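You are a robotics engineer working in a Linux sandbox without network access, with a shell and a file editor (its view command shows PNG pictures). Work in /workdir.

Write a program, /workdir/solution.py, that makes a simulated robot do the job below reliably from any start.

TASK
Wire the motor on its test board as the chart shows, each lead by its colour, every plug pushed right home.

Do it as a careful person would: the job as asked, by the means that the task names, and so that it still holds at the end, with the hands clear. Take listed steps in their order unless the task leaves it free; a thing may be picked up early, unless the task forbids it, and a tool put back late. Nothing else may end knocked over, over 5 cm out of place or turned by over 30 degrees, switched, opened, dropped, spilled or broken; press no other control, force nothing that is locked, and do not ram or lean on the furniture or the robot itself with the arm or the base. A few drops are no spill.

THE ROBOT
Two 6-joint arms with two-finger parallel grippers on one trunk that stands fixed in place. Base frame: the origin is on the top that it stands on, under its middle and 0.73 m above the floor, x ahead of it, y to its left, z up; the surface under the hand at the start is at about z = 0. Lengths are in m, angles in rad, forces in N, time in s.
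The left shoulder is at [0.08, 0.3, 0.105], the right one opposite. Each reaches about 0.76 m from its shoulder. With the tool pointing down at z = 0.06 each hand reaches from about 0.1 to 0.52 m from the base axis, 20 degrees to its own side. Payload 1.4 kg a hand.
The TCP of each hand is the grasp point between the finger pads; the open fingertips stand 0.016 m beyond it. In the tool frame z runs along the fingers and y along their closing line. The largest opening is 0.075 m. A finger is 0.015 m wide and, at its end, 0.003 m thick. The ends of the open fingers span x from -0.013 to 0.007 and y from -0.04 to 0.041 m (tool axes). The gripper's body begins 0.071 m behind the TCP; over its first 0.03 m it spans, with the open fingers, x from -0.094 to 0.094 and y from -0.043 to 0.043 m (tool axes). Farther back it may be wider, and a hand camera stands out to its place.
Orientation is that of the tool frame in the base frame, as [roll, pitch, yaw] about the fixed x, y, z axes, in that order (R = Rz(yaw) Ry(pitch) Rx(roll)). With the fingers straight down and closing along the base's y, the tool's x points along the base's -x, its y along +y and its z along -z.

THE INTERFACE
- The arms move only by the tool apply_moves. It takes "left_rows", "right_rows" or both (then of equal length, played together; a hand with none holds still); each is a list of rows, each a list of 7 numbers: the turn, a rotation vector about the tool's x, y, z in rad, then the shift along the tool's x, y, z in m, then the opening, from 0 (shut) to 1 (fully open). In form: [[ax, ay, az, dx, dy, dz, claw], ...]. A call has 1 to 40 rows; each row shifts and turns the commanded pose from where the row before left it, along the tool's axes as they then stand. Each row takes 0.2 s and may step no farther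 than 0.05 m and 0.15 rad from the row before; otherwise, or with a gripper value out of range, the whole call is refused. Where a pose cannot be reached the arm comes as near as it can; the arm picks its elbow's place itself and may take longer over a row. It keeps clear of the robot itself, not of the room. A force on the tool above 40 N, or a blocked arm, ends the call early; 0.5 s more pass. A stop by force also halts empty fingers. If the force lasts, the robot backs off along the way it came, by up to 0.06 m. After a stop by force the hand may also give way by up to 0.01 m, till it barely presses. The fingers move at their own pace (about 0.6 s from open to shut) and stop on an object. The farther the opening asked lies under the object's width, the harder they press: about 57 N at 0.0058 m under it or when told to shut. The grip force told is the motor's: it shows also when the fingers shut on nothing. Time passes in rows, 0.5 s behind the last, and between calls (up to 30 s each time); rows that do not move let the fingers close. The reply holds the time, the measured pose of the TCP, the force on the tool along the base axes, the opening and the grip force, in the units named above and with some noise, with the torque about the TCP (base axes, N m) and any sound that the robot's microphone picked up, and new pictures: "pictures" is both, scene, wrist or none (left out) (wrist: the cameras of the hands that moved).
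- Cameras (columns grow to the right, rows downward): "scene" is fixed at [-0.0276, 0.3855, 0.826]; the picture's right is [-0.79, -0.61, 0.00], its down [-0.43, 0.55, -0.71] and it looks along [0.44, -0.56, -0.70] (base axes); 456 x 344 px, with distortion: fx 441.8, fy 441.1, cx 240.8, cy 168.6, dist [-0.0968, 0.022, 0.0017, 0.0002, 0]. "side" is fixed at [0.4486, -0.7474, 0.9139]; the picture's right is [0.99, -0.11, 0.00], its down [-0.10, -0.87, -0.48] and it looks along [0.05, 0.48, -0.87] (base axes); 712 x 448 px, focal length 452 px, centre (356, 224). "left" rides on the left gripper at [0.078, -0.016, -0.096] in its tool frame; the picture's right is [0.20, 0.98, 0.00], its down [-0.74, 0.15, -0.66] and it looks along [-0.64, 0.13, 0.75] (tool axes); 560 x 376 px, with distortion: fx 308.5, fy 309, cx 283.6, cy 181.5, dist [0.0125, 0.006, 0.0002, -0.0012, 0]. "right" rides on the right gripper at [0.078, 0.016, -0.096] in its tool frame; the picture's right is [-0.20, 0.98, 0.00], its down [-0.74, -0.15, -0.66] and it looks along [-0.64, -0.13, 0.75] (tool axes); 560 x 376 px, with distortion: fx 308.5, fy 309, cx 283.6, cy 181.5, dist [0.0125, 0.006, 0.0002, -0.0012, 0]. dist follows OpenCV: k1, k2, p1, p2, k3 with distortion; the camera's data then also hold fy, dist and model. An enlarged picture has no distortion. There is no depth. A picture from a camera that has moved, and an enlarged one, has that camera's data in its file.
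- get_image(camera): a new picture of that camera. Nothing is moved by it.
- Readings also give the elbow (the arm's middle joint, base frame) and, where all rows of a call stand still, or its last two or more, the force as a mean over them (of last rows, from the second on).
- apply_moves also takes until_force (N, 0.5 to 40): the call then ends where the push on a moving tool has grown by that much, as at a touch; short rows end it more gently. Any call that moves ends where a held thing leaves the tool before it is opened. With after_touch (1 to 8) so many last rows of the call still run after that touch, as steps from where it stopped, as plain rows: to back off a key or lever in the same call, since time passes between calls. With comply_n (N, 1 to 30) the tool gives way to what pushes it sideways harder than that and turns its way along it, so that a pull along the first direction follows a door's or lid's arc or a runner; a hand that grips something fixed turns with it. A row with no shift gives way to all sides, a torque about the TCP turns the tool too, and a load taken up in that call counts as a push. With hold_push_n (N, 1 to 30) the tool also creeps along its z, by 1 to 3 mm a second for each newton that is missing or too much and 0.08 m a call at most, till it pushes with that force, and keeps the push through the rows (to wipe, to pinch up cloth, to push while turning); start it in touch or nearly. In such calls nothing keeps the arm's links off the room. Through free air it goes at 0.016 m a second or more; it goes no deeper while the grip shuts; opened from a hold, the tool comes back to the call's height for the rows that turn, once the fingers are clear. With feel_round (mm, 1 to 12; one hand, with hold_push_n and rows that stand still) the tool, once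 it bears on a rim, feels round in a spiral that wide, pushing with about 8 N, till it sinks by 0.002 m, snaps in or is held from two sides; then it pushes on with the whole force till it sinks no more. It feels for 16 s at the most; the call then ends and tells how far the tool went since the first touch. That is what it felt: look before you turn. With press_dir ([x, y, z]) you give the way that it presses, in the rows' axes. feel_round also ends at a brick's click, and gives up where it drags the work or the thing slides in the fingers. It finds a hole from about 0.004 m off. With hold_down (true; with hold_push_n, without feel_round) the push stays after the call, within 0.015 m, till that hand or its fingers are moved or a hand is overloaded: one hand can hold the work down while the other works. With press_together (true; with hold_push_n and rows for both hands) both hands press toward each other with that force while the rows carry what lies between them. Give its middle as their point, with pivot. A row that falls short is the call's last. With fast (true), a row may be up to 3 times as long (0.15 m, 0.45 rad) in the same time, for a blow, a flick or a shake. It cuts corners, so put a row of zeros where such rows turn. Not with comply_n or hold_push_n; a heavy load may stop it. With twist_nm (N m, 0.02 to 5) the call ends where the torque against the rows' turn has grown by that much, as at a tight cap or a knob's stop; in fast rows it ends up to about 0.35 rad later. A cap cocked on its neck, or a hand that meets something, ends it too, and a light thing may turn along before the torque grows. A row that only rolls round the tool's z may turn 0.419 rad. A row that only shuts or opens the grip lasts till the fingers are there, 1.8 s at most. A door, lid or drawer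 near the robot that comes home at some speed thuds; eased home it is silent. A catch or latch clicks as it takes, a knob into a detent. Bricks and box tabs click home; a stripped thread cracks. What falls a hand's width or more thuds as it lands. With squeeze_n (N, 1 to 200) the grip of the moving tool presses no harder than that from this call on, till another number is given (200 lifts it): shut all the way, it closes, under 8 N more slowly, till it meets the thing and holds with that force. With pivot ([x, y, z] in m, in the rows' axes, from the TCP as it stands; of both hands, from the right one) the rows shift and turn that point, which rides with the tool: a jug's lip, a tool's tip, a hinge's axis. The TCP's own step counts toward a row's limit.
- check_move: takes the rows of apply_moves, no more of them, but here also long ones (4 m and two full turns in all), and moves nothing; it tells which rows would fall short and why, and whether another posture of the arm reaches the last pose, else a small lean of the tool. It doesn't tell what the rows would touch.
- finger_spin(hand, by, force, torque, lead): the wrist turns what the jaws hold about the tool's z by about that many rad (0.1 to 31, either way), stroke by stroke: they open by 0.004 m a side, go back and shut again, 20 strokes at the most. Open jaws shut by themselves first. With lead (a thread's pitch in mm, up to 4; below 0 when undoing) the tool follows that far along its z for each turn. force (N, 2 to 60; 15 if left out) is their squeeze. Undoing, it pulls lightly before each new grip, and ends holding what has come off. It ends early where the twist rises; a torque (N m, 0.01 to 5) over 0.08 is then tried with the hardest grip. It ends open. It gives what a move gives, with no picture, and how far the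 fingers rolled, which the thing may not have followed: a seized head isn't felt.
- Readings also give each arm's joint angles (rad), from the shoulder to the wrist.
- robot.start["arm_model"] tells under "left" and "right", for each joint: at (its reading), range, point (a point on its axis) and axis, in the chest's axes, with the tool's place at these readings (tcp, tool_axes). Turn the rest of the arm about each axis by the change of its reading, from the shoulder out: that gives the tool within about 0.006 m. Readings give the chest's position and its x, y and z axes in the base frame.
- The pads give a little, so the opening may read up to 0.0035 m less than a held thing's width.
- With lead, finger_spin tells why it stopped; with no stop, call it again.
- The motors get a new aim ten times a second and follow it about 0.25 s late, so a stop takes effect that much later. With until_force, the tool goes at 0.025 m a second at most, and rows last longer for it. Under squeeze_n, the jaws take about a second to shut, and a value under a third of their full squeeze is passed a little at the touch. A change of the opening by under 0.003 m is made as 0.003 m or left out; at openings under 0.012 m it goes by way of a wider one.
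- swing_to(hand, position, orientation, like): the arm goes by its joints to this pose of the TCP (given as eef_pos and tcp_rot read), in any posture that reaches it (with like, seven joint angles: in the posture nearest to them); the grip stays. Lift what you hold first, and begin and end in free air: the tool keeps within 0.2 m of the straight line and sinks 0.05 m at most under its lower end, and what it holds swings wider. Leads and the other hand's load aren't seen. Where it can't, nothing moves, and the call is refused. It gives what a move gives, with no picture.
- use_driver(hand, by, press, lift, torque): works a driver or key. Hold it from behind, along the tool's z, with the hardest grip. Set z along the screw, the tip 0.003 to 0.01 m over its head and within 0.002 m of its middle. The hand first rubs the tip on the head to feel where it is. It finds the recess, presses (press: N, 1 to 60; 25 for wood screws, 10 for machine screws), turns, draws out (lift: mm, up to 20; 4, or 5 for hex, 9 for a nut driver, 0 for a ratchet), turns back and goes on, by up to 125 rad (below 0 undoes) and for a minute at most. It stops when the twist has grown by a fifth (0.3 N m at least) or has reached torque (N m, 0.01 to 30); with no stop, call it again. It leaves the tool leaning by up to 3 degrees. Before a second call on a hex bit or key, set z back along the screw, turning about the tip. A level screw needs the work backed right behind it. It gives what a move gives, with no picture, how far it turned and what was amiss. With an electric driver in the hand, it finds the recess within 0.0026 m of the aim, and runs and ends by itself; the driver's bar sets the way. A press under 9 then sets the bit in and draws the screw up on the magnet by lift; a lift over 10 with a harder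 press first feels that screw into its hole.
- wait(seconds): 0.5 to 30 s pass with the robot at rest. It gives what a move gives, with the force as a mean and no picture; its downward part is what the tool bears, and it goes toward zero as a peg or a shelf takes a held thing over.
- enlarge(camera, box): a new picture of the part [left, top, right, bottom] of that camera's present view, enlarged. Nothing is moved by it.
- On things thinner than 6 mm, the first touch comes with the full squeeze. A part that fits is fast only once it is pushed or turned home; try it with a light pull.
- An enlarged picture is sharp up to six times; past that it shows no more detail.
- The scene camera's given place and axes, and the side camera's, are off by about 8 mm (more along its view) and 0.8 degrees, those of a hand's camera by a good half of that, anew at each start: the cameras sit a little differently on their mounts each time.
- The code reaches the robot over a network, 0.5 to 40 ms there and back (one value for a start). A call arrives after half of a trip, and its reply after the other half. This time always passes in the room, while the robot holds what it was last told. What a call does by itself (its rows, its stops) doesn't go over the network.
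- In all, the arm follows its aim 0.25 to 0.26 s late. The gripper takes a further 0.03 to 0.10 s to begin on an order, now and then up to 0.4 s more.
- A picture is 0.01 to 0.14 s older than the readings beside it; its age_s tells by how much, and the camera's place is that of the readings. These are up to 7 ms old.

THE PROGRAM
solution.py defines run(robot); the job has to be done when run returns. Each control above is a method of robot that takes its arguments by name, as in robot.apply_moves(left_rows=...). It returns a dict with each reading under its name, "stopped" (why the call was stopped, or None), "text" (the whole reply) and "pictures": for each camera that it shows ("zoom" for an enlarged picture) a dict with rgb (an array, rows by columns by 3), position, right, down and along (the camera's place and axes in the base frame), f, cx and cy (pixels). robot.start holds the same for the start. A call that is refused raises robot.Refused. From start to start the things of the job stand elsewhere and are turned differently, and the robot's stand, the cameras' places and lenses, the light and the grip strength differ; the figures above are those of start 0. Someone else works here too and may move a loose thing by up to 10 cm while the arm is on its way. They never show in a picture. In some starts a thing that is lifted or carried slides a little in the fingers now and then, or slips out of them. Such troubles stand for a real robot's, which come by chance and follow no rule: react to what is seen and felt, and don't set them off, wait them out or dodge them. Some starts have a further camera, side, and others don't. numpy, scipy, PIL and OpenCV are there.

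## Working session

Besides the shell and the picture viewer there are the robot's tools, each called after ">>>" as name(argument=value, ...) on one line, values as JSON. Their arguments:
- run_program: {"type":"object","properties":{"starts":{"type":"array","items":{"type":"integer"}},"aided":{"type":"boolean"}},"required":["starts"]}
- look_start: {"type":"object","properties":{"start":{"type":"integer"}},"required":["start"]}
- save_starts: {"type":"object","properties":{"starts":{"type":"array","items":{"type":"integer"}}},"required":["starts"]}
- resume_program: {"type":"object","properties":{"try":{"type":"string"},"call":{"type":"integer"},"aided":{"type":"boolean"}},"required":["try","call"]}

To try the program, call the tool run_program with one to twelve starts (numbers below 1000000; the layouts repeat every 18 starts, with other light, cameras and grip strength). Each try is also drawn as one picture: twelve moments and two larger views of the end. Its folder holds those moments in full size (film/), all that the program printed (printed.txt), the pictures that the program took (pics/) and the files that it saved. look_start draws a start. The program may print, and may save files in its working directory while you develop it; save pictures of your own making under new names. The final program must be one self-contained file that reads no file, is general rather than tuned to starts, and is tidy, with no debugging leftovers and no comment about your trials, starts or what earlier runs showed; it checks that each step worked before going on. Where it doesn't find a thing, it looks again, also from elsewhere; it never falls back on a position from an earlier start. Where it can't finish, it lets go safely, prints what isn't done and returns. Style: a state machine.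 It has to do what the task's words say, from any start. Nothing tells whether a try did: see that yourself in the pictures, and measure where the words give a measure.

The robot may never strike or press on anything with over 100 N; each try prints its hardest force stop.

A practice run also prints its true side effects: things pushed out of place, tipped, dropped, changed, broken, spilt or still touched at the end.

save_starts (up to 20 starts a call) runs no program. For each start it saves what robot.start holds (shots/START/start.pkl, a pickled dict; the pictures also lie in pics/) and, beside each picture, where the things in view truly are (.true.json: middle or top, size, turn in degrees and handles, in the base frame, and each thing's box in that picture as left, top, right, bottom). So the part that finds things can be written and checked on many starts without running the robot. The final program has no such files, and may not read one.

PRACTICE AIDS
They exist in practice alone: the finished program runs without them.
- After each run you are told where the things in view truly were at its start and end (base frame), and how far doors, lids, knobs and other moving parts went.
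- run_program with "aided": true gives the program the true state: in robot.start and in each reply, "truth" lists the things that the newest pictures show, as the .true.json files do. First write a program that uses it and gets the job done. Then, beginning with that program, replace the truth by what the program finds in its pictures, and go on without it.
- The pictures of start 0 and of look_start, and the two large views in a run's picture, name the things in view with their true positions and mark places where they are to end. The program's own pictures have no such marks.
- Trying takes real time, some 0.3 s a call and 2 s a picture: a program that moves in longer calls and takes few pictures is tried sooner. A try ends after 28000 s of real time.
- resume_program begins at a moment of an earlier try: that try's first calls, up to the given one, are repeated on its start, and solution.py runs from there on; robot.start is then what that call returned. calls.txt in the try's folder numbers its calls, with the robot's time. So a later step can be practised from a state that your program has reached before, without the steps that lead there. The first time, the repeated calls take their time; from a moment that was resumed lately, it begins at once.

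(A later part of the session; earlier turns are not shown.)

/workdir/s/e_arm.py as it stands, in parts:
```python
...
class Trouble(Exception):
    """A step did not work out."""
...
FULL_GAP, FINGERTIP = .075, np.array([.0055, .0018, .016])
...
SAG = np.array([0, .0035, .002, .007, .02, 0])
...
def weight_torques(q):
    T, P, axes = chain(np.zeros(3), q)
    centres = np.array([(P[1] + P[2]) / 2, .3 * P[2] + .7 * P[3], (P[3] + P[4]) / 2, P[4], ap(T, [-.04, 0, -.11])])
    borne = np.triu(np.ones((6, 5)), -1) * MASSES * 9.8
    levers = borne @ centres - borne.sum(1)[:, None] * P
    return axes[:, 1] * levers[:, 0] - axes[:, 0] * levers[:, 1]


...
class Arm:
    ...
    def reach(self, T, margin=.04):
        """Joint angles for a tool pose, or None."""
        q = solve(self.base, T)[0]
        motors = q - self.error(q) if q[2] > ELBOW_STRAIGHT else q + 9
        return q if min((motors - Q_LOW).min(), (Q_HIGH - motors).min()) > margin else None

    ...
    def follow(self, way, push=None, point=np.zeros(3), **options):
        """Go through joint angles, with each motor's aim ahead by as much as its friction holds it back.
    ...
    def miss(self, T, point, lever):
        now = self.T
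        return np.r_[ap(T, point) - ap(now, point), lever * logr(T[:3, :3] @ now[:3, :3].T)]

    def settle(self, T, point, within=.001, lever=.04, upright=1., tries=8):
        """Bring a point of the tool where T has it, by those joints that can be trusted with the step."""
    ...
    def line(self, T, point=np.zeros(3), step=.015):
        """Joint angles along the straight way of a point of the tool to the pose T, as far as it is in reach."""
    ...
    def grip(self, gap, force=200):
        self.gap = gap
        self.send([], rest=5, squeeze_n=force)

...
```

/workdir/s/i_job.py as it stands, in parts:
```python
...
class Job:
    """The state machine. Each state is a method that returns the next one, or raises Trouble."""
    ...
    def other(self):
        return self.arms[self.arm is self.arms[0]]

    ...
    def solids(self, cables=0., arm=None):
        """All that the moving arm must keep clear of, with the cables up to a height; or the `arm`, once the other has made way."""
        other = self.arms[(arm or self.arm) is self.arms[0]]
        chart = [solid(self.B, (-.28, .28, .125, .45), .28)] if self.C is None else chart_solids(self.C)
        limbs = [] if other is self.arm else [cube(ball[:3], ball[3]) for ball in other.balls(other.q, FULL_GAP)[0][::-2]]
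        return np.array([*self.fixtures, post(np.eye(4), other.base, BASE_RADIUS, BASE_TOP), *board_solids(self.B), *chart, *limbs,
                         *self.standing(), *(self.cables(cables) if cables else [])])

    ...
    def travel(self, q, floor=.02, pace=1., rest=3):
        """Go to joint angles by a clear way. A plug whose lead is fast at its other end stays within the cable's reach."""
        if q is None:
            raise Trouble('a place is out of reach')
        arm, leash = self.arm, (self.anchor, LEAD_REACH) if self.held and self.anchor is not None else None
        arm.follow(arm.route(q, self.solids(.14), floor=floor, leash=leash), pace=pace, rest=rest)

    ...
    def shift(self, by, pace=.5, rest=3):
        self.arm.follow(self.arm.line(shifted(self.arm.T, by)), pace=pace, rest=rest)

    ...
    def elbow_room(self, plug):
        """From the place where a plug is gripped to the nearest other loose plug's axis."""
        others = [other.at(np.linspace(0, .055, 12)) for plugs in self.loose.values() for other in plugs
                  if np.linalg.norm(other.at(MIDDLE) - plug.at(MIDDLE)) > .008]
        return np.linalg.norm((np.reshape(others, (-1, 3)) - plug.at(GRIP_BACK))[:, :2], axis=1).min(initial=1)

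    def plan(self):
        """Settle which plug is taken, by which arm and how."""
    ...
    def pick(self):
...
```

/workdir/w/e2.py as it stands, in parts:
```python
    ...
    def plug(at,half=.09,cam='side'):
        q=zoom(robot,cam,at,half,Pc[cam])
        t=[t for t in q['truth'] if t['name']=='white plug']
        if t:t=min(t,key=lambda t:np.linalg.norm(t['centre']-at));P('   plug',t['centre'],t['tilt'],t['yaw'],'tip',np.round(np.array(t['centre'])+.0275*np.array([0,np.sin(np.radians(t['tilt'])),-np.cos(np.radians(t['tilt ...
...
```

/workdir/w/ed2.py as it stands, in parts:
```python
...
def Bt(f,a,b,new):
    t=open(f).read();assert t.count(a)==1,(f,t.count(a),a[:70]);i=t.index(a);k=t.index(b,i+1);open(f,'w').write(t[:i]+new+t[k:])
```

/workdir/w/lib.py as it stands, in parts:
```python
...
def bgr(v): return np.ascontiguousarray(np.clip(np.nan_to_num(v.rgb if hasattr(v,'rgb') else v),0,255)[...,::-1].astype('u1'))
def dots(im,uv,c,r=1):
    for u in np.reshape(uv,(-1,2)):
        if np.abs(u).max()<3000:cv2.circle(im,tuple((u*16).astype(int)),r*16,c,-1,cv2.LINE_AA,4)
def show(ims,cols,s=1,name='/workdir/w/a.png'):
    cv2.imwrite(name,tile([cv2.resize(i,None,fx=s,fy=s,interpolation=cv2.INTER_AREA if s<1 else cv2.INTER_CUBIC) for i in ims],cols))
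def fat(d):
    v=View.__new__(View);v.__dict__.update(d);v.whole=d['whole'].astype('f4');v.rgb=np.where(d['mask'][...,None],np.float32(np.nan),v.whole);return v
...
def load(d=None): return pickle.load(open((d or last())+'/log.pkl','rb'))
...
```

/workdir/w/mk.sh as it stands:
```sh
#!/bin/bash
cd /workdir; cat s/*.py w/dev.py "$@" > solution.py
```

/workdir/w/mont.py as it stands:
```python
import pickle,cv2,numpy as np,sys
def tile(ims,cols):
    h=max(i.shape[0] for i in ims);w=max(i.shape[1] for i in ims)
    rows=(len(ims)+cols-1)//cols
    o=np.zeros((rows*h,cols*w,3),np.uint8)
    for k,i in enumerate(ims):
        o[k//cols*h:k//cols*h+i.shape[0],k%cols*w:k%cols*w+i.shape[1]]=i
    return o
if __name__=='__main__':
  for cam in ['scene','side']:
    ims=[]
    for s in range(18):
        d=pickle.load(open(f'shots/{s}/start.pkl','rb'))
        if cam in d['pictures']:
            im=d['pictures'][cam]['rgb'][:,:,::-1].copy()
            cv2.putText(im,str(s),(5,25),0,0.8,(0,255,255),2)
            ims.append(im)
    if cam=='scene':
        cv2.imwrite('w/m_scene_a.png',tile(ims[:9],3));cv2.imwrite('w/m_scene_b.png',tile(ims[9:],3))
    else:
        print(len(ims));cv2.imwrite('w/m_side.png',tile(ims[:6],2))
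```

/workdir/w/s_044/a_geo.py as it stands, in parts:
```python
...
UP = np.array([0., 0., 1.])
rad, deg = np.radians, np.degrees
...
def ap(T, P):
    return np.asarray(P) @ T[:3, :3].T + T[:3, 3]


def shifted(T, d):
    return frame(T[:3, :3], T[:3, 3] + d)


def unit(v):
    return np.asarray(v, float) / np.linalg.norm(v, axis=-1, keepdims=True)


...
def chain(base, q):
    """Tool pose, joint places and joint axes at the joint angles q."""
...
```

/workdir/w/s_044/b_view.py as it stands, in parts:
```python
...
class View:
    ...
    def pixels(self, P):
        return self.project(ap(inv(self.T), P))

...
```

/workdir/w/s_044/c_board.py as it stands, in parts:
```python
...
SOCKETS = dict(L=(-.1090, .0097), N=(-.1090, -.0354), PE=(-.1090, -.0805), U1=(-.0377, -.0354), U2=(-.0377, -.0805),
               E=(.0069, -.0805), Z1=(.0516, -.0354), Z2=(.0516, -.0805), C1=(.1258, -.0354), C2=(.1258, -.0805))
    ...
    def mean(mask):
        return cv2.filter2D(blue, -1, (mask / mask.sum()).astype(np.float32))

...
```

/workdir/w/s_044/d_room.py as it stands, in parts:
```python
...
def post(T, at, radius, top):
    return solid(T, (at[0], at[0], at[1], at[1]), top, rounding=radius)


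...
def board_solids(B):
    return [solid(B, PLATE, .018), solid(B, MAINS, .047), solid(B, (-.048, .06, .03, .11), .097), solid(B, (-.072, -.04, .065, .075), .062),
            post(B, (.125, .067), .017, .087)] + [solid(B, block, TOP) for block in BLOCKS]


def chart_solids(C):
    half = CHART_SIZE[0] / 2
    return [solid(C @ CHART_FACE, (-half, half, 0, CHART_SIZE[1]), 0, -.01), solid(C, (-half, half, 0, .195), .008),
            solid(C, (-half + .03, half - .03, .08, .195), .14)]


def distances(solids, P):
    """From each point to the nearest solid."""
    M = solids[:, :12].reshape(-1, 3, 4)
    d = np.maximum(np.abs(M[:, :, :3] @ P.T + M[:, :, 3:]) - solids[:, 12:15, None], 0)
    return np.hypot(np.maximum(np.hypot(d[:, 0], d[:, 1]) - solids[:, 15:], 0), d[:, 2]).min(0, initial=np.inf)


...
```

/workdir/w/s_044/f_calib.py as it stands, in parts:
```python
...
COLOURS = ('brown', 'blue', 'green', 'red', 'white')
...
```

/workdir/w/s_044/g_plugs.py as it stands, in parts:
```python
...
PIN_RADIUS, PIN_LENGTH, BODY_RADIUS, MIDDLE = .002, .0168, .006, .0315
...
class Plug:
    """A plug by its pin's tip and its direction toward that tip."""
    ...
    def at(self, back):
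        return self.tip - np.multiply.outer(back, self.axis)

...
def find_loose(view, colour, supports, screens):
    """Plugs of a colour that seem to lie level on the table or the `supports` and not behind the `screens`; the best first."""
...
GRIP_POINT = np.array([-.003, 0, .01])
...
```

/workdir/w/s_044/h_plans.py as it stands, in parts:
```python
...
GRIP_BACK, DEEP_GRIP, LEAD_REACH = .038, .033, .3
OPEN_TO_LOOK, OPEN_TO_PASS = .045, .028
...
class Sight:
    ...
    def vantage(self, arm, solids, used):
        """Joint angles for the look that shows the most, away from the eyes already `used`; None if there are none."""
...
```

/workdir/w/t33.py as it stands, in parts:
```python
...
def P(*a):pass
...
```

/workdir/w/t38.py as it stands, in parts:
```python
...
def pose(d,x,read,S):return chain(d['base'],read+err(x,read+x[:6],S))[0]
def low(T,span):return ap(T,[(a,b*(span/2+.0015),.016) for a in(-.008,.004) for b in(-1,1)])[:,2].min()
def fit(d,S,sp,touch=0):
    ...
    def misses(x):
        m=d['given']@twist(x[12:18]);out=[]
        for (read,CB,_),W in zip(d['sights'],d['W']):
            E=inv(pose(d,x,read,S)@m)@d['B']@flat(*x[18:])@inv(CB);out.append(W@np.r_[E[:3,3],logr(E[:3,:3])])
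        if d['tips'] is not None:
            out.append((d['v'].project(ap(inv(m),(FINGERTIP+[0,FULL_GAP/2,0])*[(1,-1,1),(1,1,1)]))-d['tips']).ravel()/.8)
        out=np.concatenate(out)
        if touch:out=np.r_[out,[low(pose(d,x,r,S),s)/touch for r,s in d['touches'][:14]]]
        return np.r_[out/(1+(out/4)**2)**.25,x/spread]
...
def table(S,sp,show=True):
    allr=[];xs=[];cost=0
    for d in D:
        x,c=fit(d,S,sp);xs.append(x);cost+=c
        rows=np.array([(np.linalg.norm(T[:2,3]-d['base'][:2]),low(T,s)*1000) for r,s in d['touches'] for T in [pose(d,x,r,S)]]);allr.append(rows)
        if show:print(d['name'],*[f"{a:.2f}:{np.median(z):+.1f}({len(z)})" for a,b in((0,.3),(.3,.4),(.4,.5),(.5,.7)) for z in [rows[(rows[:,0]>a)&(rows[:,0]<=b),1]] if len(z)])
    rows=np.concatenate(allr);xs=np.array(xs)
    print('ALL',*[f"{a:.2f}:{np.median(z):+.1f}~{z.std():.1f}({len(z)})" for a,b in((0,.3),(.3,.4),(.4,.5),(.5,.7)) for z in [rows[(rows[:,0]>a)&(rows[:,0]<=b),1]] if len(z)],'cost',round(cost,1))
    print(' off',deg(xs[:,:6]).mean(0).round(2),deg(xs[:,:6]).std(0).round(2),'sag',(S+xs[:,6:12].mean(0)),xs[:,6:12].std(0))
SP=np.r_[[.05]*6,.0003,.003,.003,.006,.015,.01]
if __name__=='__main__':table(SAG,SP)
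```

```bash
cd /workdir/w; cat > t39.py <<'E'
exec(open('t38.py').read().replace("if __name__=='__main__'","if 0"))
F=float(sys.argv[1])
_pose=pose
def tpose(d,x,read,S):
    q=read+x[:6];T,Pl,ax=chain(d['base'],q);tau=np.cross(ax,ap(T,[0,0,.016])-Pl)[:,2]*F
    return chain(d['base'],read+x[:6]+(S+x[6:12])*(weight_torques(q)+tau))[0]
src=open('t38.py').read();src=src[src.index('def fit'):src.index('SP=')].replace('low(pose(','low(tpose(').replace('for T in [pose(','for T in [tpose(');exec(src)
S=SAG.copy();sp=np.r_[[.03]*6,.0003,.001,.001,.003,.008,.001]
for it in range(5):
    xs=np.array([fit(d,S,sp,.0015)[0] for d in D]);S=S+xs[:,6:12].mean(0)*1.5*[0,1,1,1,1,0]
    print(S,' off',deg(xs[:,:6]).mean(0).round(2),deg(xs[:,:6]).std(0).round(2),'sagsd',xs[:,6:12].std(0),'mount',xs[:,12:18].mean(0),flush=True)
for x,d in zip(xs,D):print(d['name'],deg(x[:6]).round(1),(S+x[6:12])[1:5])
table(S,sp,False)
table(S,np.r_[.02,.007,.012,.04,.03,.04,.0003,.0005,.0005,.002,.005,.001])
E
time OMP_NUM_THREADS=1 python3 t39.py 2
```

```text
[0.     0.0007 0.0019 0.0059 0.019  0.    ]  off [-0.02 -0.51 -0.45 -0.02  0.21  0.42] [0.42 0.3  0.41 2.04 1.05 2.04] sagsd [0.     0.0005 0.0005 0.0024 0.0031 0.    ] mount [ 0.0008 -0.0005 -0.0002 -0.007   0.0021 -0.0016]
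[0.     0.0016 0.0017 0.0052 0.0171 0.    ]  off [-0.01 -0.34 -0.45 -0.04  0.21  0.43] [0.42 0.27 0.42 2.04 1.05 2.04] sagsd [0.     0.0004 0.0005 0.0024 0.0031 0.    ] mount [ 0.0008 -0.0005 -0.0003 -0.007   0.002  -0.0017]
[0.     0.0013 0.0016 0.0049 0.0161 0.    ]  off [-0.01 -0.39 -0.4  -0.03  0.21  0.42] [0.42 0.28 0.42 2.04 1.05 2.04] sagsd [0.     0.0004 0.0005 0.0024 0.0031 0.    ] mount [ 0.0008 -0.0005 -0.0003 -0.0067  0.002  -0.0017]
[0.     0.0014 0.0016 0.0048 0.0154 0.    ]  off [-0.01 -0.37 -0.38 -0.04  0.21  0.43] [0.42 0.28 0.42 2.04 1.05 2.04] sagsd [0.     0.0004 0.0005 0.0024 0.003  0.    ] mount [ 0.0008 -0.0005 -0.0003 -0.0066  0.002  -0.0017]
[0.     0.0014 0.0015 0.0047 0.015  0.    ]  off [-0.01 -0.37 -0.36 -0.04  0.21  0.42] [0.42 0.28 0.42 2.04 1.05 2.04] sagsd [0.     0.0004 0.0005 0.0024 0.003  0.    ] mount [ 0.0008 -0.0005 -0.0003 -0.0065  0.002  -0.0017]
040_start1 [-0.1 -0.7 -0.2  0.9  0.1  5.1] [0.0017 0.0019 0.0059 0.0194]
040_start11 [-0.2 -0.9 -0.5 -2.4  0.9  0.6] [0.0019 0.0017 0.0006 0.017 ]
040_start13 [-0.3  0.  -1.2 -1.1 -0.   0.1] [0.0015 0.0021 0.0057 0.012 ]
040_start2 [-0.2 -0.7 -0.8 -2.   0.9 -1.4] [0.0021 0.0022 0.0029 0.0162]
040_start7 [-0.   0.1  0.4  4.5 -1.1 -0.9] [0.0005 0.0011 0.0072 0.0125]
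043_start1 [-0.1 -0.5  0.1  0.7  0.2  5.1] [0.0013 0.0011 0.0058 0.0151]
043_start11 [-0.2 -0.6 -0.3 -2.5  0.9  0.3] [0.001  0.001  0.0006 0.0116]
044_start15 [ 0.   0.1 -0.5 -0.3  2.2  2.7] [0.0011 0.0007 0.0041 0.0092]
044_start24 [ 0.6 -0.3 -0.8 -1.7 -0.2 -1.3] [0.0012 0.0015 0.0029 0.0115]
044_start32 [-0.  -0.3 -0.1  1.  -0.2 -1.6] [0.0012 0.0014 0.0034 0.0122]
040_start12 [ 1.2 -0.3 -0.9  0.8 -2.4 -1.7] [0.0015 0.0026 0.0092 0.0175]
040_start14 [-0.2 -0.5 -0.2  1.  -0.3 -1.6] [0.0014 0.002  0.0045 0.0172]
040_start3 [-0.1 -0.5 -0.3  0.2 -0.4  0.2] [0.0009 0.0017 0.0048 0.0158]
040_start5 [ 0.6 -0.5 -0.3 -0.4  1.8  0.7] [0.0017 0.0013 0.0056 0.0118]
043_start10 [-0.1 -0.4  0.4  3.  -0.1  0.9] [0.0011 0.0013 0.0073 0.0212]
043_start17 [-0.4 -0.  -0.7 -3.3 -0.7  0.1] [0.0012 0.0007 0.0049 0.0162]
044_start16 [ 0.  -0.3 -0.   2.6  1.2  1.5] [0.0013 0.0011 0.0071 0.0144]
044_start20 [-0.7 -0.5 -0.6 -1.9  0.9 -1.1] [0.0014 0.0012 0.0009 0.015 ]
ALL 0.00:-0.4~1.9(106) 0.30:+0.2~2.0(68) 0.40:-0.8~2.5(89) 0.50:-4.3~2.6(28) cost 363.1
 off [-0.02 -0.46 -0.41 -0.01  0.2   0.41] [0.41 0.31 0.41 2.03 1.05 2.05] sag [-0.      0.0018  0.0016  0.005   0.0156  0.    ] [0.     0.0007 0.0003 0.0022 0.0027 0.    ]
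040_start1 0.00:-0.8(21) 0.30:-1.7(4) 0.40:-1.6(5)
040_start11 0.00:-0.4(14) 0.30:-0.3(9) 0.40:-2.3(4) 0.50:-2.8(1)
040_start13 0.00:-0.5(7) 0.30:+0.9(14) 0.40:+0.0(4) 0.50:-2.9(2)
040_start2 0.00:-1.1(11) 0.30:-0.1(5) 0.40:+0.0(3) 0.50:-0.4(2)
040_start7 0.30:-0.4(9) 0.40:+1.7(2) 0.50:+1.0(1)
043_start1 0.00:+0.3(5) 0.30:+1.8(4) 0.40:-0.6(5) 0.50:-3.2(3)
043_start11 0.00:+1.0(5) 0.30:-2.0(1) 0.40:-2.0(4) 0.50:-3.3(3)
044_start15 0.00:+2.4(3) 0.30:+2.1(1) 0.40:+0.4(7) 0.50:-0.4(2)
044_start24 0.00:+0.2(5) 0.30:-1.0(2) 0.40:-0.5(5)
044_start32 0.00:-1.1(2) 0.30:-1.2(1) 0.40:-0.5(6) 0.50:-3.7(5)
040_start12 0.00:-1.9(7) 0.30:-1.3(4) 0.40:+2.2(14)
040_start14 0.00:-1.8(13) 0.30:-3.0(3) 0.40:-0.7(2) 0.50:-3.1(1)
040_start3 0.30:+1.2(3) 0.40:-1.3(2)
040_start5 0.30:+1.6(3)
043_start10 0.00:+1.0(3) 0.30:+0.8(2) 0.40:-0.7(4) 0.50:-1.4(2)
043_start17 0.00:+2.6(3) 0.30:+1.7(2) 0.40:-0.2(4) 0.50:-2.6(2)
044_start16 0.00:+0.3(3) 0.30:+1.7(1) 0.40:+1.1(7) 0.50:-0.8(3)
044_start20 0.00:-0.1(3) 0.30:+1.1(1) 0.40:-0.6(10) 0.50:-2.5(2)
ALL 0.00:-0.5~1.8(105) 0.30:+0.5~1.8(69) 0.40:-0.1~2.1(88) 0.50:-2.8~1.5(29) cost 381.1
 off [-0.   -0.33 -0.41 -0.02  0.21  0.43] [0.24 0.19 0.36 2.05 1.05 2.08] sag [0.     0.0015 0.0015 0.0047 0.0151 0.    ] [0.     0.0003 0.0001 0.0014 0.0013 0.    ]
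real	1m26.737s
user	1m26.614s
sys	0m0.080s
```

```bash
cd /workdir/w; cat > t40.py <<'E'
exec(open('lib.py').read())
ims=[]
for d in sorted(glob.glob('/workdir/runs/044*'))[int(sys.argv[1])::2]:
    for r in [r for r in load(d) if r['tag']=='seek'][:60]:
        v=fat(r['v']);B=r['B'];sup=np.array(board_solids(B));scr=np.array(chart_solids(r['C'])[:1]+[post(B,SOCKETS[n],BODY_RADIUS,.09) for n in r['seated']])
        for c in COLOURS:
            n=2-list(r['seated'].values()).count(c)
            if not n:continue
            for p in find_loose(v,c,sup,scr)[:1]:
                if .95<p.score<1.3 and distances(sup,p.at(MIDDLE)[None])[0]>.02:
                    im=bgr(v.whole);uv=v.pixels(p.at(np.array([0,.055])));dots(im,uv[0],(0,255,255),2);dots(im,uv[1],(255,0,255),2)
                    im=cv2.getRectSubPix(im,(130,130),tuple(map(float,uv.mean(0))));cv2.putText(im,f'{c[:2]}{p.score:.2f}',(2,12),0,.45,(0,255,255),1);ims.append(im)
pickle.dump(ims,open(f'o{sys.argv[1]}.pkl','wb'))
E
(OMP_NUM_THREADS=1 python3 t40.py 0 & OMP_NUM_THREADS=1 python3 t40.py 1; wait); python3 -c "
exec(open('lib.py').read())
ims=pickle.load(open('o0.pkl','rb'))+pickle.load(open('o1.pkl','rb'));print(len(ims));show(ims[:112],14,1)"
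```

```text
107
```

View /workdir/w/a.png

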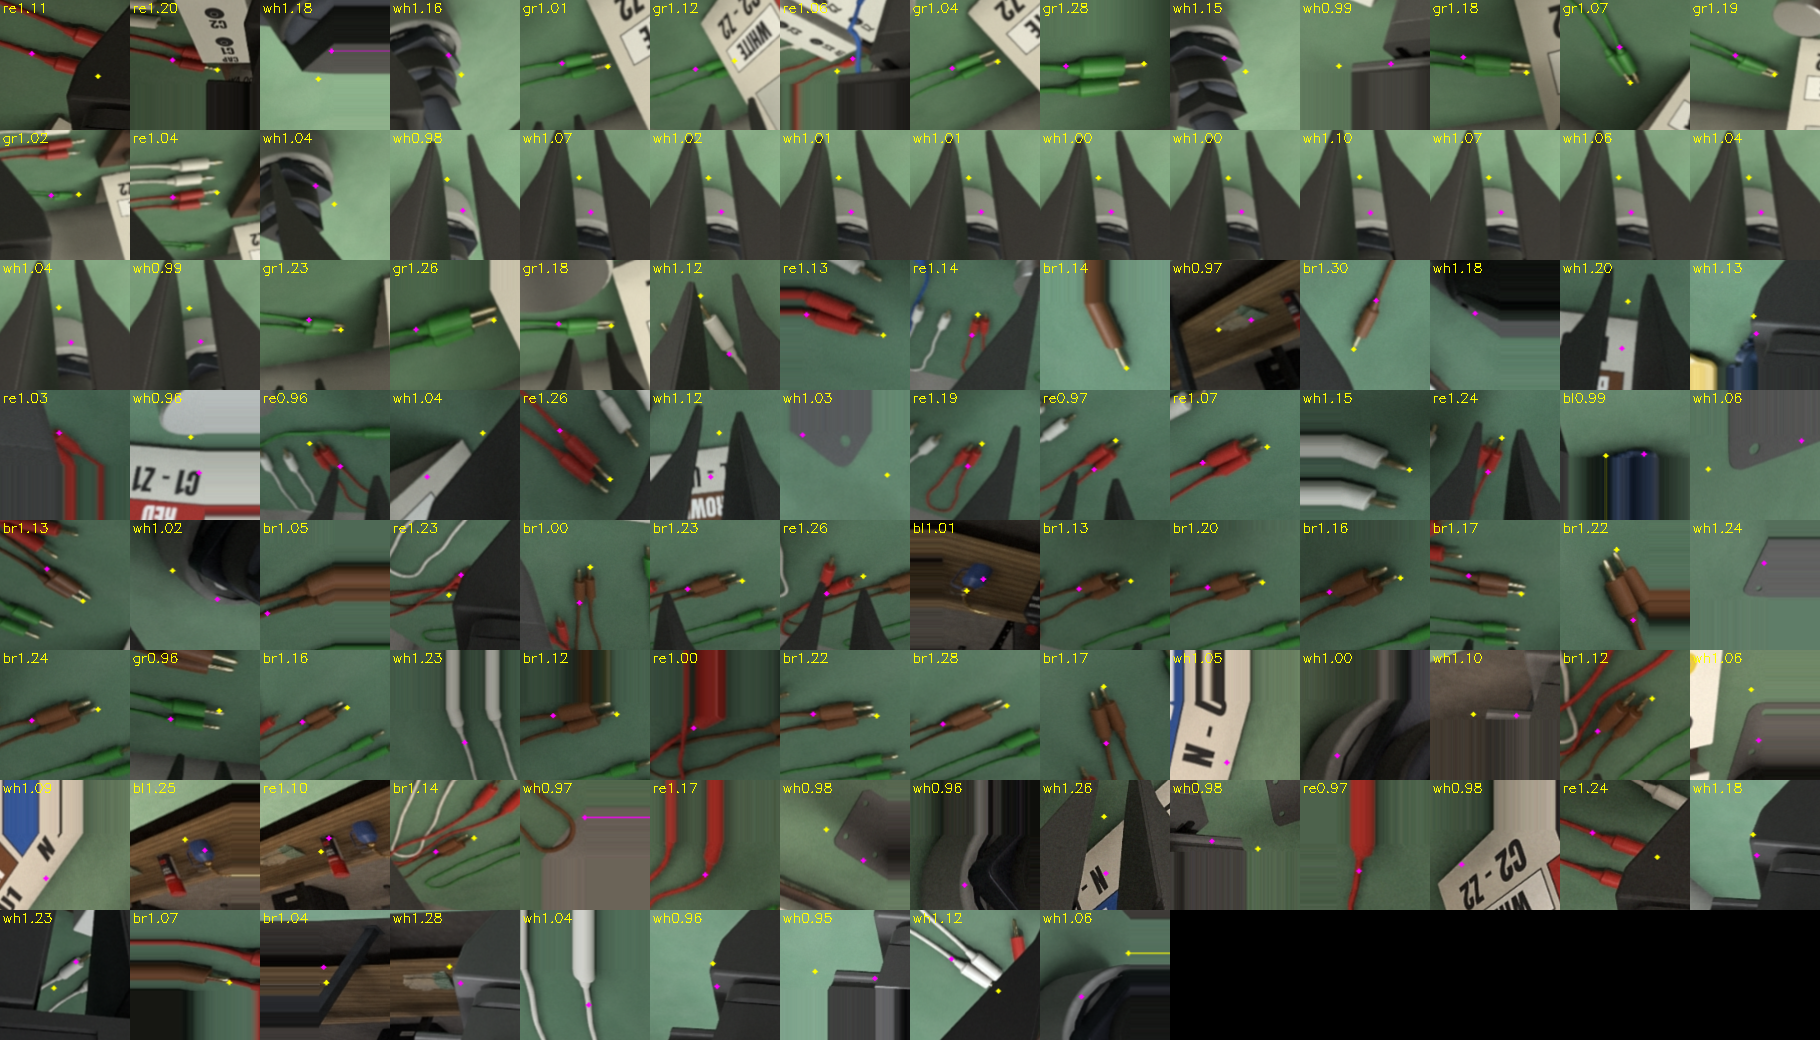

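```bash
cd /workdir/w; cat ed2.py; cat > e.py <<'E'
from ed2 import *
F='/workdir/s/f_calib.py'
S(A,"SAG = np.array([0, .0035, .002, .007, .02, 0])","SAG = np.array([0, .0014, .0015, .0047, .015, 0])")
S(F,"np.r_[[.05] * 6, .0003, .003, .003, .006, .015, .01, [.004] * 3,","np.r_[.02, .01, .013, .045, .035, .045, .0003, .0005, .0005, .002, .005, .001, [.004] * 3,")
S(G,'''        plugs.append(Plug(fine.tip[best].mean(0), fine.axis[best].mean(0), fine.score.max()))
''','''        unmistakable = colour != 'white' and middle[0] > 0 and distances(supports, middle[None])[0] > .02
        plugs.append(Plug(fine.tip[best].mean(0), fine.axis[best].mean(0), fine.score.max() + .22 * unmistakable))
''')
S(H,'''            options.append(arm.reach(T, .08) if T[2, 3] > .09 else None)
        options = sorted((q for q in options if q is not None), key=partial(worth, screened=False), reverse=True)
''','''            options.append(arm.reach(T, .08) if T[2, 3] > .09 else None)
        options = (q for q in options if q is not None and q[0] * np.sign(arm.base[1]) > -INWARD)
        options = sorted(options, key=partial(worth, screened=False), reverse=True)
''')
S(H,'''CAMERA_STALK = np.array''','''INWARD = 1.55
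CAMERA_STALK = np.array''')
Bt(H,"        self.cost = 1.5 * abs(roll)","    def pose(self, plug):",'''        self.cost = np.interp(abs(roll), [0, 20, 35], [0, 30, 130]) + .7 * abs(tilt + 5) + 1.2 * abs(skew)
        self.cost += 35 * (way < 0) + 15 * (tilt > 15) + 70 * (not self.square)
        self.gap = OPEN_TO_PASS + (.012 + .013 * abs(np.sin(self.skew))) / np.cos(self.skew) - .012

''')
S(H,"for skew in range(-36, 37, 12) for roll in range(-40, 41, 5)","for skew in range(-48, 49, 12) for roll in range(-35, 36, 5)")
S(J,'''        q = sight.vantage(self.arm, self.solids(.16), self.eyes)
        if q is not None:
            self.travel(q, floor=.06)
            self.eyes.append(self.arm.eye)
        return q is not None
''','''        q = sight.vantage(self.arm, self.solids(.16), self.eyes)
        if q is not None:
            self.eyes.append(ap(self.arm.pose(q), self.arm.mount[:3, 3]))
            self.travel(q, floor=.06)
        return q is not None
''')
Bt(J,"    def elbow_room(self, plug):","    def plan(self):",'''    def beside(self, plug):
        """How far it is from the place where a plug is gripped to the nearest other loose plug's axis, and which way."""
        others = [other.at(np.linspace(0, .055, 23)) for plugs in self.loose.values() for other in plugs
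                  if np.linalg.norm(other.at(MIDDLE) - plug.at(MIDDLE)) > .008]
        step = min((np.reshape(others, (-1, 3)) - plug.at(GRIP_BACK)) * [1, 1, 0], key=np.linalg.norm, default=np.ones(3))
        return np.linalg.norm(step), unit(step)

''')
S(J,"np.interp(self.elbow_room(plug), [.012, .028], [40, 0])","np.interp(self.beside(plug)[0], [.012, .028], [40, 0])")
Bt(J,'''        T = grasp.pose(plug)
        arm.gap = np.clip(self.elbow_room''',"        arm.grip(0)\n        lying",'''        T, (apart, toward) = grasp.pose(plug), self.beside(plug)
        arm.gap = np.clip(apart - .003, grasp.gap - .008, grasp.gap)
        across = unit(T[:3, 1] * [1, 1, 0])
        T = shifted(T, -across * (across @ toward) * max((arm.gap - grasp.gap + OPEN_TO_PASS + .003 - max(apart, 2 * apart - .02)) / 2, 0))
        arm.settle(shifted(T, -.014 * T[:3, 2]), GRIP_POINT, .0015, upright=.5)
        arm.follow(arm.line(shifted(T, -.002 * UP), step=.005), push=-2 * UP, pace=.3)
        P('  gap', round(arm.gap, 3), arm.miss(T, GRIP_POINT, 0)[:3] * 1000, round(apart, 3), round((arm.lowest() - plug.at(GRIP_BACK)[2]) * 1000, 1))  #D
        self.failed.append(T)
        if arm.lowest() > plug.at(GRIP_BACK)[2]:
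            arm.grip(arm.gap + .02)
            self.shift(.035 * UP)
            raise Trouble('the fingers do not get down to the plug')
''')
S(A,'''    def sees(self, at):''','''    def lowest(self):
        """The height of the lowest corner of the fingertips."""
        return ap(self.T, [(x, side * (self.span / 2 + FINGERTIP[1]), FINGERTIP[2]) for x in (-.008, .004) for side in (-1, 1)])[:, 2].min()

    def sees(self, at):''')
E
python3 e.py && (python3 t33.py 0 1 2 3 7 8 14 > o1.txt &  python3 t33.py 9 11 12 13 15 16 17 > o2.txt; wait); cat o1.txt o2.txt; sed -n '/def pick/,/return self.rear/p' ../s/i_job.py
```

```text
A='../s/e_arm.py';H='../s/h_plans.py';J='../s/i_job.py';G='../s/g_plugs.py'
def S(f,a,b):
    t=open(f).read();assert t.count(a)==1,(f,t.count(a),a[:70]);open(f,'w').write(t.replace(a,b))
def Bt(f,a,b,new):
    t=open(f).read();assert t.count(a)==1,(f,t.count(a),a[:70]);i=t.index(a);k=t.index(b,i+1);open(f,'w').write(t[:i]+new+t[k:])
0 r green(2) r d0.63 w1 [-36 -20 -25] c157;
1 l green(2) l d0.59 w1 [  0 -15  25] c58;
2 l brown(2) l d0.60 w1 [  0 -10  35] c58; green(2) l d0.60 w1 [ 12 -15  30] c76;
3 r green(2) r d0.58 w1 [ 12 -10  25] c65;
7 r green(2) r d0.62 w1 [ 12 -15  35] c121;
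8 l brown(2) l d0.63 w1 [  0 -15  35] c66; green(2) r d0.51 w1 [12  0 -5] c124;
14 l green(2) r d0.48 w1 [  0   0 -25] c124;
9 l green(2) r d0.50 w1 [ 12   0 -15] c131; red(2) l d0.59 w1 [ 0 -5 35] c50;
11 l green(2) l d0.61 w1 [ 12 -10  35] c72;
12 l green(2) r d0.53 w1 [ 12   0 -25] c138;
13 l green(2) l d0.63 w1 [  0 -15  35] c66;
15 l brown(2) r d0.39 w1 [ 0  0 -5] c110; green(2) r d0.54 w1 [  0 -15  -5] c132;
16 l brown(2) r d0.43 w1 [ 0  0 -5] c110; green(2) r d0.50 w1 [ 0  0 -5] c110; red(2) l d0.63 w1 [  0 -15  35] c66;
17 l green(2) l d0.59 w1 [ 12 -10  30] c69;
    def pick(self):
        arm, grasp = self.arm, self.grasp
        T = grasp.pose(self.plug)
        arm.follow(arm.line(shifted(T, -.028 * T[:3, 2])), pace=.6, rest=3)
        plug = self.refine(.015) or self.plug
        T, (apart, toward) = grasp.pose(plug), self.beside(plug)
        arm.gap = np.clip(apart - .003, grasp.gap - .008, grasp.gap)
        across = unit(T[:3, 1] * [1, 1, 0])
        T = shifted(T, -across * (across @ toward) * max((arm.gap - grasp.gap + OPEN_TO_PASS + .003 - max(apart, 2 * apart - .02)) / 2, 0))
        arm.settle(shifted(T, -.014 * T[:3, 2]), GRIP_POINT, .0015, upright=.5)
        arm.follow(arm.line(shifted(T, -.002 * UP), step=.005), push=-2 * UP, pace=.3)
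        P('  gap', round(arm.gap, 3), arm.miss(T, GRIP_POINT, 0)[:3] * 1000, round(apart, 3), round((arm.lowest() - plug.at(GRIP_BACK)[2]) * 1000, 1))  #D
        self.failed.append(T)
        if arm.lowest() > plug.at(GRIP_BACK)[2]:
            arm.grip(arm.gap + .02)
            self.shift(.035 * UP)
            raise Trouble('the fingers do not get down to the plug')
        arm.grip(0)
        lying = plug.moved(inv(arm.T))
        P('  grip', arm.span, lying.at(GRIP_BACK) * 1000, round(deg(grip_angle(lying))))  #D
        self.shift(.035 * UP)
        film(self); arm.look(np.array([0, 0, .01]), .12); keep('picked', self)  #D
        if not self.grips():
            raise Trouble('the grip missed the plug')
        self.hold(held_plug(grip_angle(lying), np.clip((lying.tip - GRIP_POINT) @ lying.axis, .03, .044)))
        self.plug, self.upright, self.landed, self.failed = plug, False, None, []
        self.loose[self.colour] = [other for other in self.loose[self.colour] if np.linalg.norm(other.tip - plug.tip) > .01][:self.anchor is None]
        return self.rear
```

```bash
cd /workdir/w; cat > e.py <<'E'
from ed2 import *
Bt(J,"        arm.gap = np.clip(apart - .003","        arm.settle(shifted(T, -.014",'''        arm.gap, across = grasp.gap - np.clip(.031 - apart, 0, .008), unit(T[:3, 1] * [1, 1, 0])
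        T = shifted(T, -across * (across @ toward) * np.interp(apart, [.012, .023], [.0055, 0]))
''')
S(J,'''    def pick(self):
''','''    def pick(self):
        """Grip the lying plug. A finger is aimed between it and a close neighbour, and pushes that aside if it comes down on it."""
''')
E
python3 e.py; cat > x8.py <<'E'
STOP=6;LIMIT=330
_leads=Job.leads
def _l2(self):
    first='green' if self.worker.hand=='right' else 'brown'
    return [first]+[c for c in _leads(self) if c!=first]
Job.leads=_l2
E
cd ..; bash w/mk.sh w/x8.py
```

```text
(no output)
```

>>> run_program(starts=[18,16])

```text
start 18: the program ran to its end; ended at 386 s after 343 calls; force stops 0; side effects: tb green lead b is still touched; tb green lead is still touched; picture: runs/047_start18/film.png
truly, at the start (base frame, m): brown lead middle [0.694, -0.322, 0.002]; brown plug middle [0.597, -0.26, 0.006], turned 55.0 degrees; brown plug middle [0.621, -0.233, 0.006], turned 50.0 degrees; blue lead middle [0.467, -0.482, 0.002]; blue plug middle [0.357, -0.451, 0.006], turned 67.0 degrees; blue plug middle [0.372, -0.418, 0.006], turned 67.0 degrees; green lead middle [0.72, -0.214, 0.002]; green plug middle [0.657, -0.118, 0.006], turned 30.0 degrees; red lead middle [0.623, -0.364, 0.002]; red plug middle [0.53, -0.297, 0.006], turned 117.0 degrees; red plug middle [0.555, -0.272, 0.006], turned -141.0 degrees; white lead middle [0.555, -0.437, 0.002]; white plug middle [0.476, -0.354, 0.006], turned 41.0 degrees; white plug middle [0.505, -0.334, 0.006], turned 37.0 degrees; motor test board middle [0.353, -0.159, 0.048], turned -47.0 degrees; wiring chart middle [0.481, 0.08, 0.133], turned -37.0 degrees
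truly, at the end (base frame, m): brown lead middle [0.692, -0.323, 0.002]; brown plug middle [0.597, -0.26, 0.006], turned 51.0 degrees; brown plug middle [0.617, -0.237, 0.006], turned -134.0 degrees; blue lead middle [0.467, -0.482, 0.002]; blue plug middle [0.357, -0.451, 0.006], turned 67.0 degrees; blue plug middle [0.372, -0.418, 0.006], turned 73.0 degrees; green lead middle [0.269, -0.14, 0.098]; green plug middle [0.3, -0.219, 0.061], turned -166.0 degrees; green plug middle [0.22, -0.134, 0.101], turned -179.0 degrees; red lead middle [0.622, -0.366, 0.002]; red plug middle [0.53, -0.297, 0.006], turned 121.0 degrees; red plug middle [0.554, -0.273, 0.006], turned -141.0 degrees; white lead middle [0.555, -0.437, 0.002]; white plug middle [0.476, -0.353, 0.006], turned 36.0 degrees; white plug middle [0.505, -0.334, 0.006], turned 38.0 degrees; motor test board middle [0.353, -0.159, 0.048], turned -47.0 degrees

start 16: the program ran to its end; ended at 418 s after 333 calls; force stops 0; side effects: tb brown lead b is still touched; picture: runs/047_start16/film.png
truly, at the start (base frame, m): brown lead middle [0.44, -0.284, 0.002]; brown plug middle [0.468, -0.174, 0.006], turned -17.0 degrees; brown plug middle [0.48, -0.178, 0.006], turned 128.0 degrees; blue lead middle [0.162, -0.228, 0.002]; blue plug middle [0.169, -0.113, 0.006], turned -10.0 degrees; blue plug middle [0.204, -0.121, 0.006], turned -10.0 degrees; green lead middle [0.55, -0.308, 0.002]; green plug middle [0.556, -0.193, 0.006], turned -6.0 degrees; green plug middle [0.591, -0.201, 0.006], turned -10.0 degrees; red lead middle [0.425, -0.328, 0.006]; red plug middle [0.398, -0.215, 0.006], turned -156.0 degrees; red plug middle [0.423, -0.222, 0.008], turned 127.0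 degrees; white lead middle [0.33, -0.236, 0.002]; white plug middle [0.26, -0.148, 0.006], turned 89.0 degrees; white plug middle [0.289, -0.126, 0.006], turned 32.0 degrees; motor test board middle [0.299, 0.119, 0.048], turned -92.0 degrees
truly, at the end (base frame, m): brown lead middle [0.321, 0.226, 0.076]; brown plug middle [0.265, 0.157, 0.061], turned -171.0 degrees; brown plug middle [0.313, 0.386, 0.042], turned -35.0 degrees; blue lead middle [0.162, -0.228, 0.002]; blue plug middle [0.169, -0.113, 0.006], turned 167.0 degrees; blue plug middle [0.204, -0.121, 0.006], turned -10.0 degrees; green lead middle [0.55, -0.308, 0.002]; green plug middle [0.556, -0.193, 0.006], turned -6.0 degrees; green plug middle [0.591, -0.201, 0.006], turned -10.0 degrees; red lead middle [0.389, -0.315, 0.004]; red plug middle [0.382, -0.204, 0.006], turned 7.0 degrees; red plug middle [0.398, -0.202, 0.007], turned 71.0 degrees; white lead middle [0.327, -0.236, 0.002]; white plug middle [0.251, -0.151, 0.006], turned 34.0 degrees; white plug middle [0.288, -0.126, 0.006], turned 32.0 degrees; motor test board middle [0.299, 0.119, 0.048], turned -92.0 degrees
```

```bash
cd /workdir; cut -c1-180 runs/047_start18/log.txt | grep -v "^choose\|^plan\|^approach"; grep -E "plan |gap|grip|lying|TROUBLE|press|entry|^seek" runs/047_start16/log.txt | cut -c1-180
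```

```text
find_board  None call 0
cal right 8 1.25 True [-0.632 -0.166 -0.574  0.312  2.335  0.209] [ 0.354 -0.157] -47.056667690311215
read_chart  None call 32
chart 0.81 [0.482 0.08  0.   ] -36.97261049600873 {'brown': ['L', 'U1'], 'blue': ['N', 'U2'], 'green': ['PE', 'E'], 'red': ['Z1', 'C1'], 'white': ['Z2', 'C2']} True
seek green E call 35
  plan right [0.179 0.242 0.006] 159 1.95 1 [-36. -15. -25.] 150
  lying True [ 1.654  5.736 -0.   ] 1 1.99 fit [  1.291   0.204 -10.619] [1.263 2.833] 0.67
TROUBLE the plug is not where it was
seek green E call 45
  plan right [0.175 0.239 0.006] 160 1.93 1 [-36. -15. -25.] 150
  lying True [6.918 2.214 0.   ] 0 1.98 fit [  1.4     0.311 -10.186] [1.073 1.547] 0.68
  lying True [-4.446  2.957 10.186] -1 2.01 fit [ 0.231  0.049 -0.705] [ 5.99  11.098] 0.53
pick green E call 56
  lying True [1.978 1.312 0.705] -6 2.02 fit [  1.363  -0.7   -10.242] [0.955 1.013] 0.61
  gap 0.032 [ 4.173  5.455 -6.581] 0.001 -6.5
  grip 0.0096 [-1.078 -2.816 14.644] 80
rear green E call 71
lay green E call 71
  laid [ 0.21  -0.09   0.006] 0
seek green E call 79
  plan right [ 0.207 -0.092  0.006] -131 1.99 1 [ 0.  0. -5.] 0
  lying True [-4.416 -2.175  0.   ] 0 1.99 fit [ 0.126  0.024 -1.899] [-0.33  -5.916] 0.72
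pick green E call 86
  lying True [ 0.113 -0.841  1.899] 0 2.01 fit [0.043 0.642 0.081] [-0.508 -1.415] 0.66
  gap 0.028 [-1.45  -0.792  4.626] 0.045 -11.0
  grip 0.0105 [-1.243 -0.864  5.411] 84
rear green E call 99
  hold ('E',) right 29 0.83
  site [ 0.156 -0.089  0.028] 180 [66.    17.819]
  wall [-3.2  0.9]
  arc 3.3:48+18/28 2.3:36+18/33 1.5:30+18/37 1.5:23+18/37 1.5:18+18/37 1.6:17+18/36 2.3:13+17/33
  held [14.315 -0.113 41.921] [30.02  -0.257] 0.99
hoist green E call 128
  spot [ 0.34 -0.12  0.  ]
hover green E call 152
  plugging right 0.95 -20
  held [13.888 -0.277 42.984] [31.301 -0.02 ] 0.93
  joint [13.889 -0.22  42.921] [31.128  0.002] 0.97
aim green E call 158
  board [-0.36   0.675 -0.106] [-0.241  0.048 -0.138] 0 0 0 10 7 10 5 10 6 7
  aimed 0.5 [-0.2 -0.1 -3.8  0.1  0.1  0. ]
enter green E call 165
  entry [-1.2 -0.8  2.1] [-0.7 -0.6  4.2] [ 0.2 -1.3  6.9] N [ 0.2 -1.3  6.9  0.1 -0.5 -0.2]
press green E call 171
  press 9:12.6/8.8 11.5:15.2/15.0 14:20.5/15.3* 16.5:22.1/22.2* [ 3.2 -1.1 22.1  0.7 -2.  -0.5]
release green E call 181
  board [-0.004  0.591  0.687] [-0.1   -0.12   0.046] 0 0 0 10 4 8 6 10 6 10
  out E -0.5 0.59
seek green PE call 189
  plan right [ 0.284 -0.071  0.006] 8 2.01 -1 [0. 0. 0.] 38
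  lying True [-3.827  4.469  0.   ] 0 2.02 fit [ 1.912 -2.212 -4.223] [-0.642 -1.227] 0.78
pick green PE call 196
  lying True [-2.141  6.693  4.223] 1 2.02 fit [ 3.828 -4.287 -6.347] [-0.216 -0.264] 0.81
  gap 0.02 [ 0.692  0.771 -0.661] 0.001 -5.4
  grip 0.0105 [-2.932  9.003 10.25 ] -90
rear green PE call 211
lay green PE call 211
  laid [ 0.12  -0.18   0.006] 0
seek green PE call 227
  plan right [ 0.122 -0.189  0.006] -66 1.98 1 [0. 0. 0.] 4
  lying True [ 4.109 -1.575 -0.   ] 0 2.02 fit [-0.725 -0.214  2.546] [-0.197  0.525] 0.69
pick green PE call 234
  lying True [-0.432 -1.294 -2.546] 0 2.0 fit [-0.133 -0.055  2.927] [-0.172  0.189] 0.65
  gap 0.028 [ 2.091 -2.605  3.88 ] 0.053 -10.1
  grip 0.0105 [-1.4   -2.485  5.982] 91
rear green PE call 249
  hold ('PE',) right 29 0.89
  site [-0.158  0.021  0.028] 0 [66.    24.595]
  wall [-1.5  2.8]
  arc 3.3:46+24/24 2.3:34+25/31 1.5:29+19/35 1.6:25+18/35 2.0:13+17/35
  held [16.052 -0.089 41.895] [36.397 -0.136] 1.04
hover green PE call 284
  plugging right 1.13 -30
  held [12.531 -0.903 48.872] [19.509 -2.327] 0.78
  joint [15.987 -0.064 42.188] [36.66   0.018] 0.92
aim green PE call 290
  board [0.4   0.162 2.336] [ 0.46  -0.034 -0.326] 10 10 10 10 10 8 6 9 4 6
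  aimed 0.6 [-0.  -0.3 -2.9  0.1 -0.6 -0.3]
enter green PE call 299
  entry [ 1.1 -1.5  2.9] [ 2.8 -1.9  6. ] N [ 3.4 -2.2 11.6  0.4 -1.3 -0.2]
press green PE call 305
  press 9:14.1/10.5 11.5:15.3/12.6 14:17.5/15.9 16.5:18.5/21.5 18:19.7/21.7 20:20.9/25.2 23:21.4/26.9 26:21.8/31.0 [ 7.5  1.2 21.8  2.1 -2.4 -0.8]
  pull 3 [ 0.1 -1.6 13.6  1.  -0.6 -0.2] 0.0105
  pull 5 [-0.1 -1.7 13.3  1.  -0.6 -0.2] 0.0105
  pull 7 [-0.3 -1.9 12.6  1.  -0.5 -0.2] 0.0105
  pull 9 [-0.5 -1.8 12.3  1.  -0.4 -0.1] 0.0105
  pull 11 [-0.4 -1.7 11.7  1.  -0.4 -0.2] 0.0105
  pull 13 [-30.3 -27.4 -30.4  -6.1   7.5   1.7] 0.0105
  held [16.658 -0.705 42.692] [41.694 -0.291] 0.77
cpu 52.315644705
seek brown U1 call 38
plan brown U1 call 56
  plan left [0.286 0.178 0.006] 146 1.55 -1 [ 12. -15. -30.] 141
  lying True [-2.306 -5.28   0.   ] 14 1.57 fit [ 1.486  1.238 -5.156] [1.912 2.688] 0.69
  lying True [ 8.773 -7.596  5.156] 2 1.66 fit [ 1.745  1.216 -4.747] [0.398 0.82 ] 0.72
  gap 0.028 [ -2.07   -2.818 -16.571] 0.051 4.6
TROUBLE the fingers do not get down to the plug
seek brown U1 call 85
plan brown U1 call 126
  plan right [0.285 0.181 0.006] 147 1.42 -1 [ 0.  0. -5.] 161
  lying True [10.703  0.939 -0.   ] 14 1.63 fit [0.282 0.013 0.209] [ 1.043 -1.194] 0.77
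  lying True [-0.064 -1.843 -0.209] 0 1.83 fit [ 1.316  2.057 -1.62 ] [0.271 0.066] 0.75
  lying True [-1.342  0.023  1.62 ] 0 1.84 fit [ 1.121  1.795 -2.292] [ 0.345 -0.312] 0.78
  gap 0.023 [ 3.542  1.297 -0.341] 0.015 -6.2
  grip 0.0106 [-1.562  7.332 10.29 ] 85
seek brown U1 call 189
plan brown U1 call 197
  plan left [ 0.212 -0.174  0.006] -140 1.79 1 [  0.   5. -10.] 15
  lying True [2.146 0.326 0.   ] 2 1.91 fit [0.355 0.12  2.82 ] [-0.466 -5.417] 0.71
  lying True [ 0.58 -0.9  -2.82] 2 1.9 fit [-0.981  0.95   3.491] [-2.034 -6.332] 0.66
  gap 0.028 [-1.144  1.147  1.158] 0.047 -7.9
  grip 0.0106 [-1.027  1.802  8.742] 74
  entry [-1.1  0.9 -0. ] [-1.4 -1.   4.4] [ 0.3 -0.5  9.9] N [ 0.3 -0.5  9.9 -0.8 -0.7  0.1]
press brown U1 call 293
  press 9:12.9/10.7 11.5:14.9/12.7 14:20.3/15.2* 16.5:21.7/20.6* [ 3.1 -0.5 21.7 -1.1 -1.4  0.4]
seek brown L call 311
plan brown L call 314
  plan left [-0.261  0.007  0.006] -174 1.83 1 [ 0.  0. -5.] 0
  lying True [2.952 4.245 0.   ] -2 1.82 fit [-0.141 -1.912  1.699] [ 0.718 -8.938] 0.68
  lying True [-0.652 -1.443 -1.699] 0 1.92 fit [-0.453  3.392  2.76 ] [ 0.209 -9.737] 0.65
  gap 0.028 [3.512 0.169 3.554] 0.145 -10.1
  grip 0.0106 [-2.767  2.648  6.281] 75
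```

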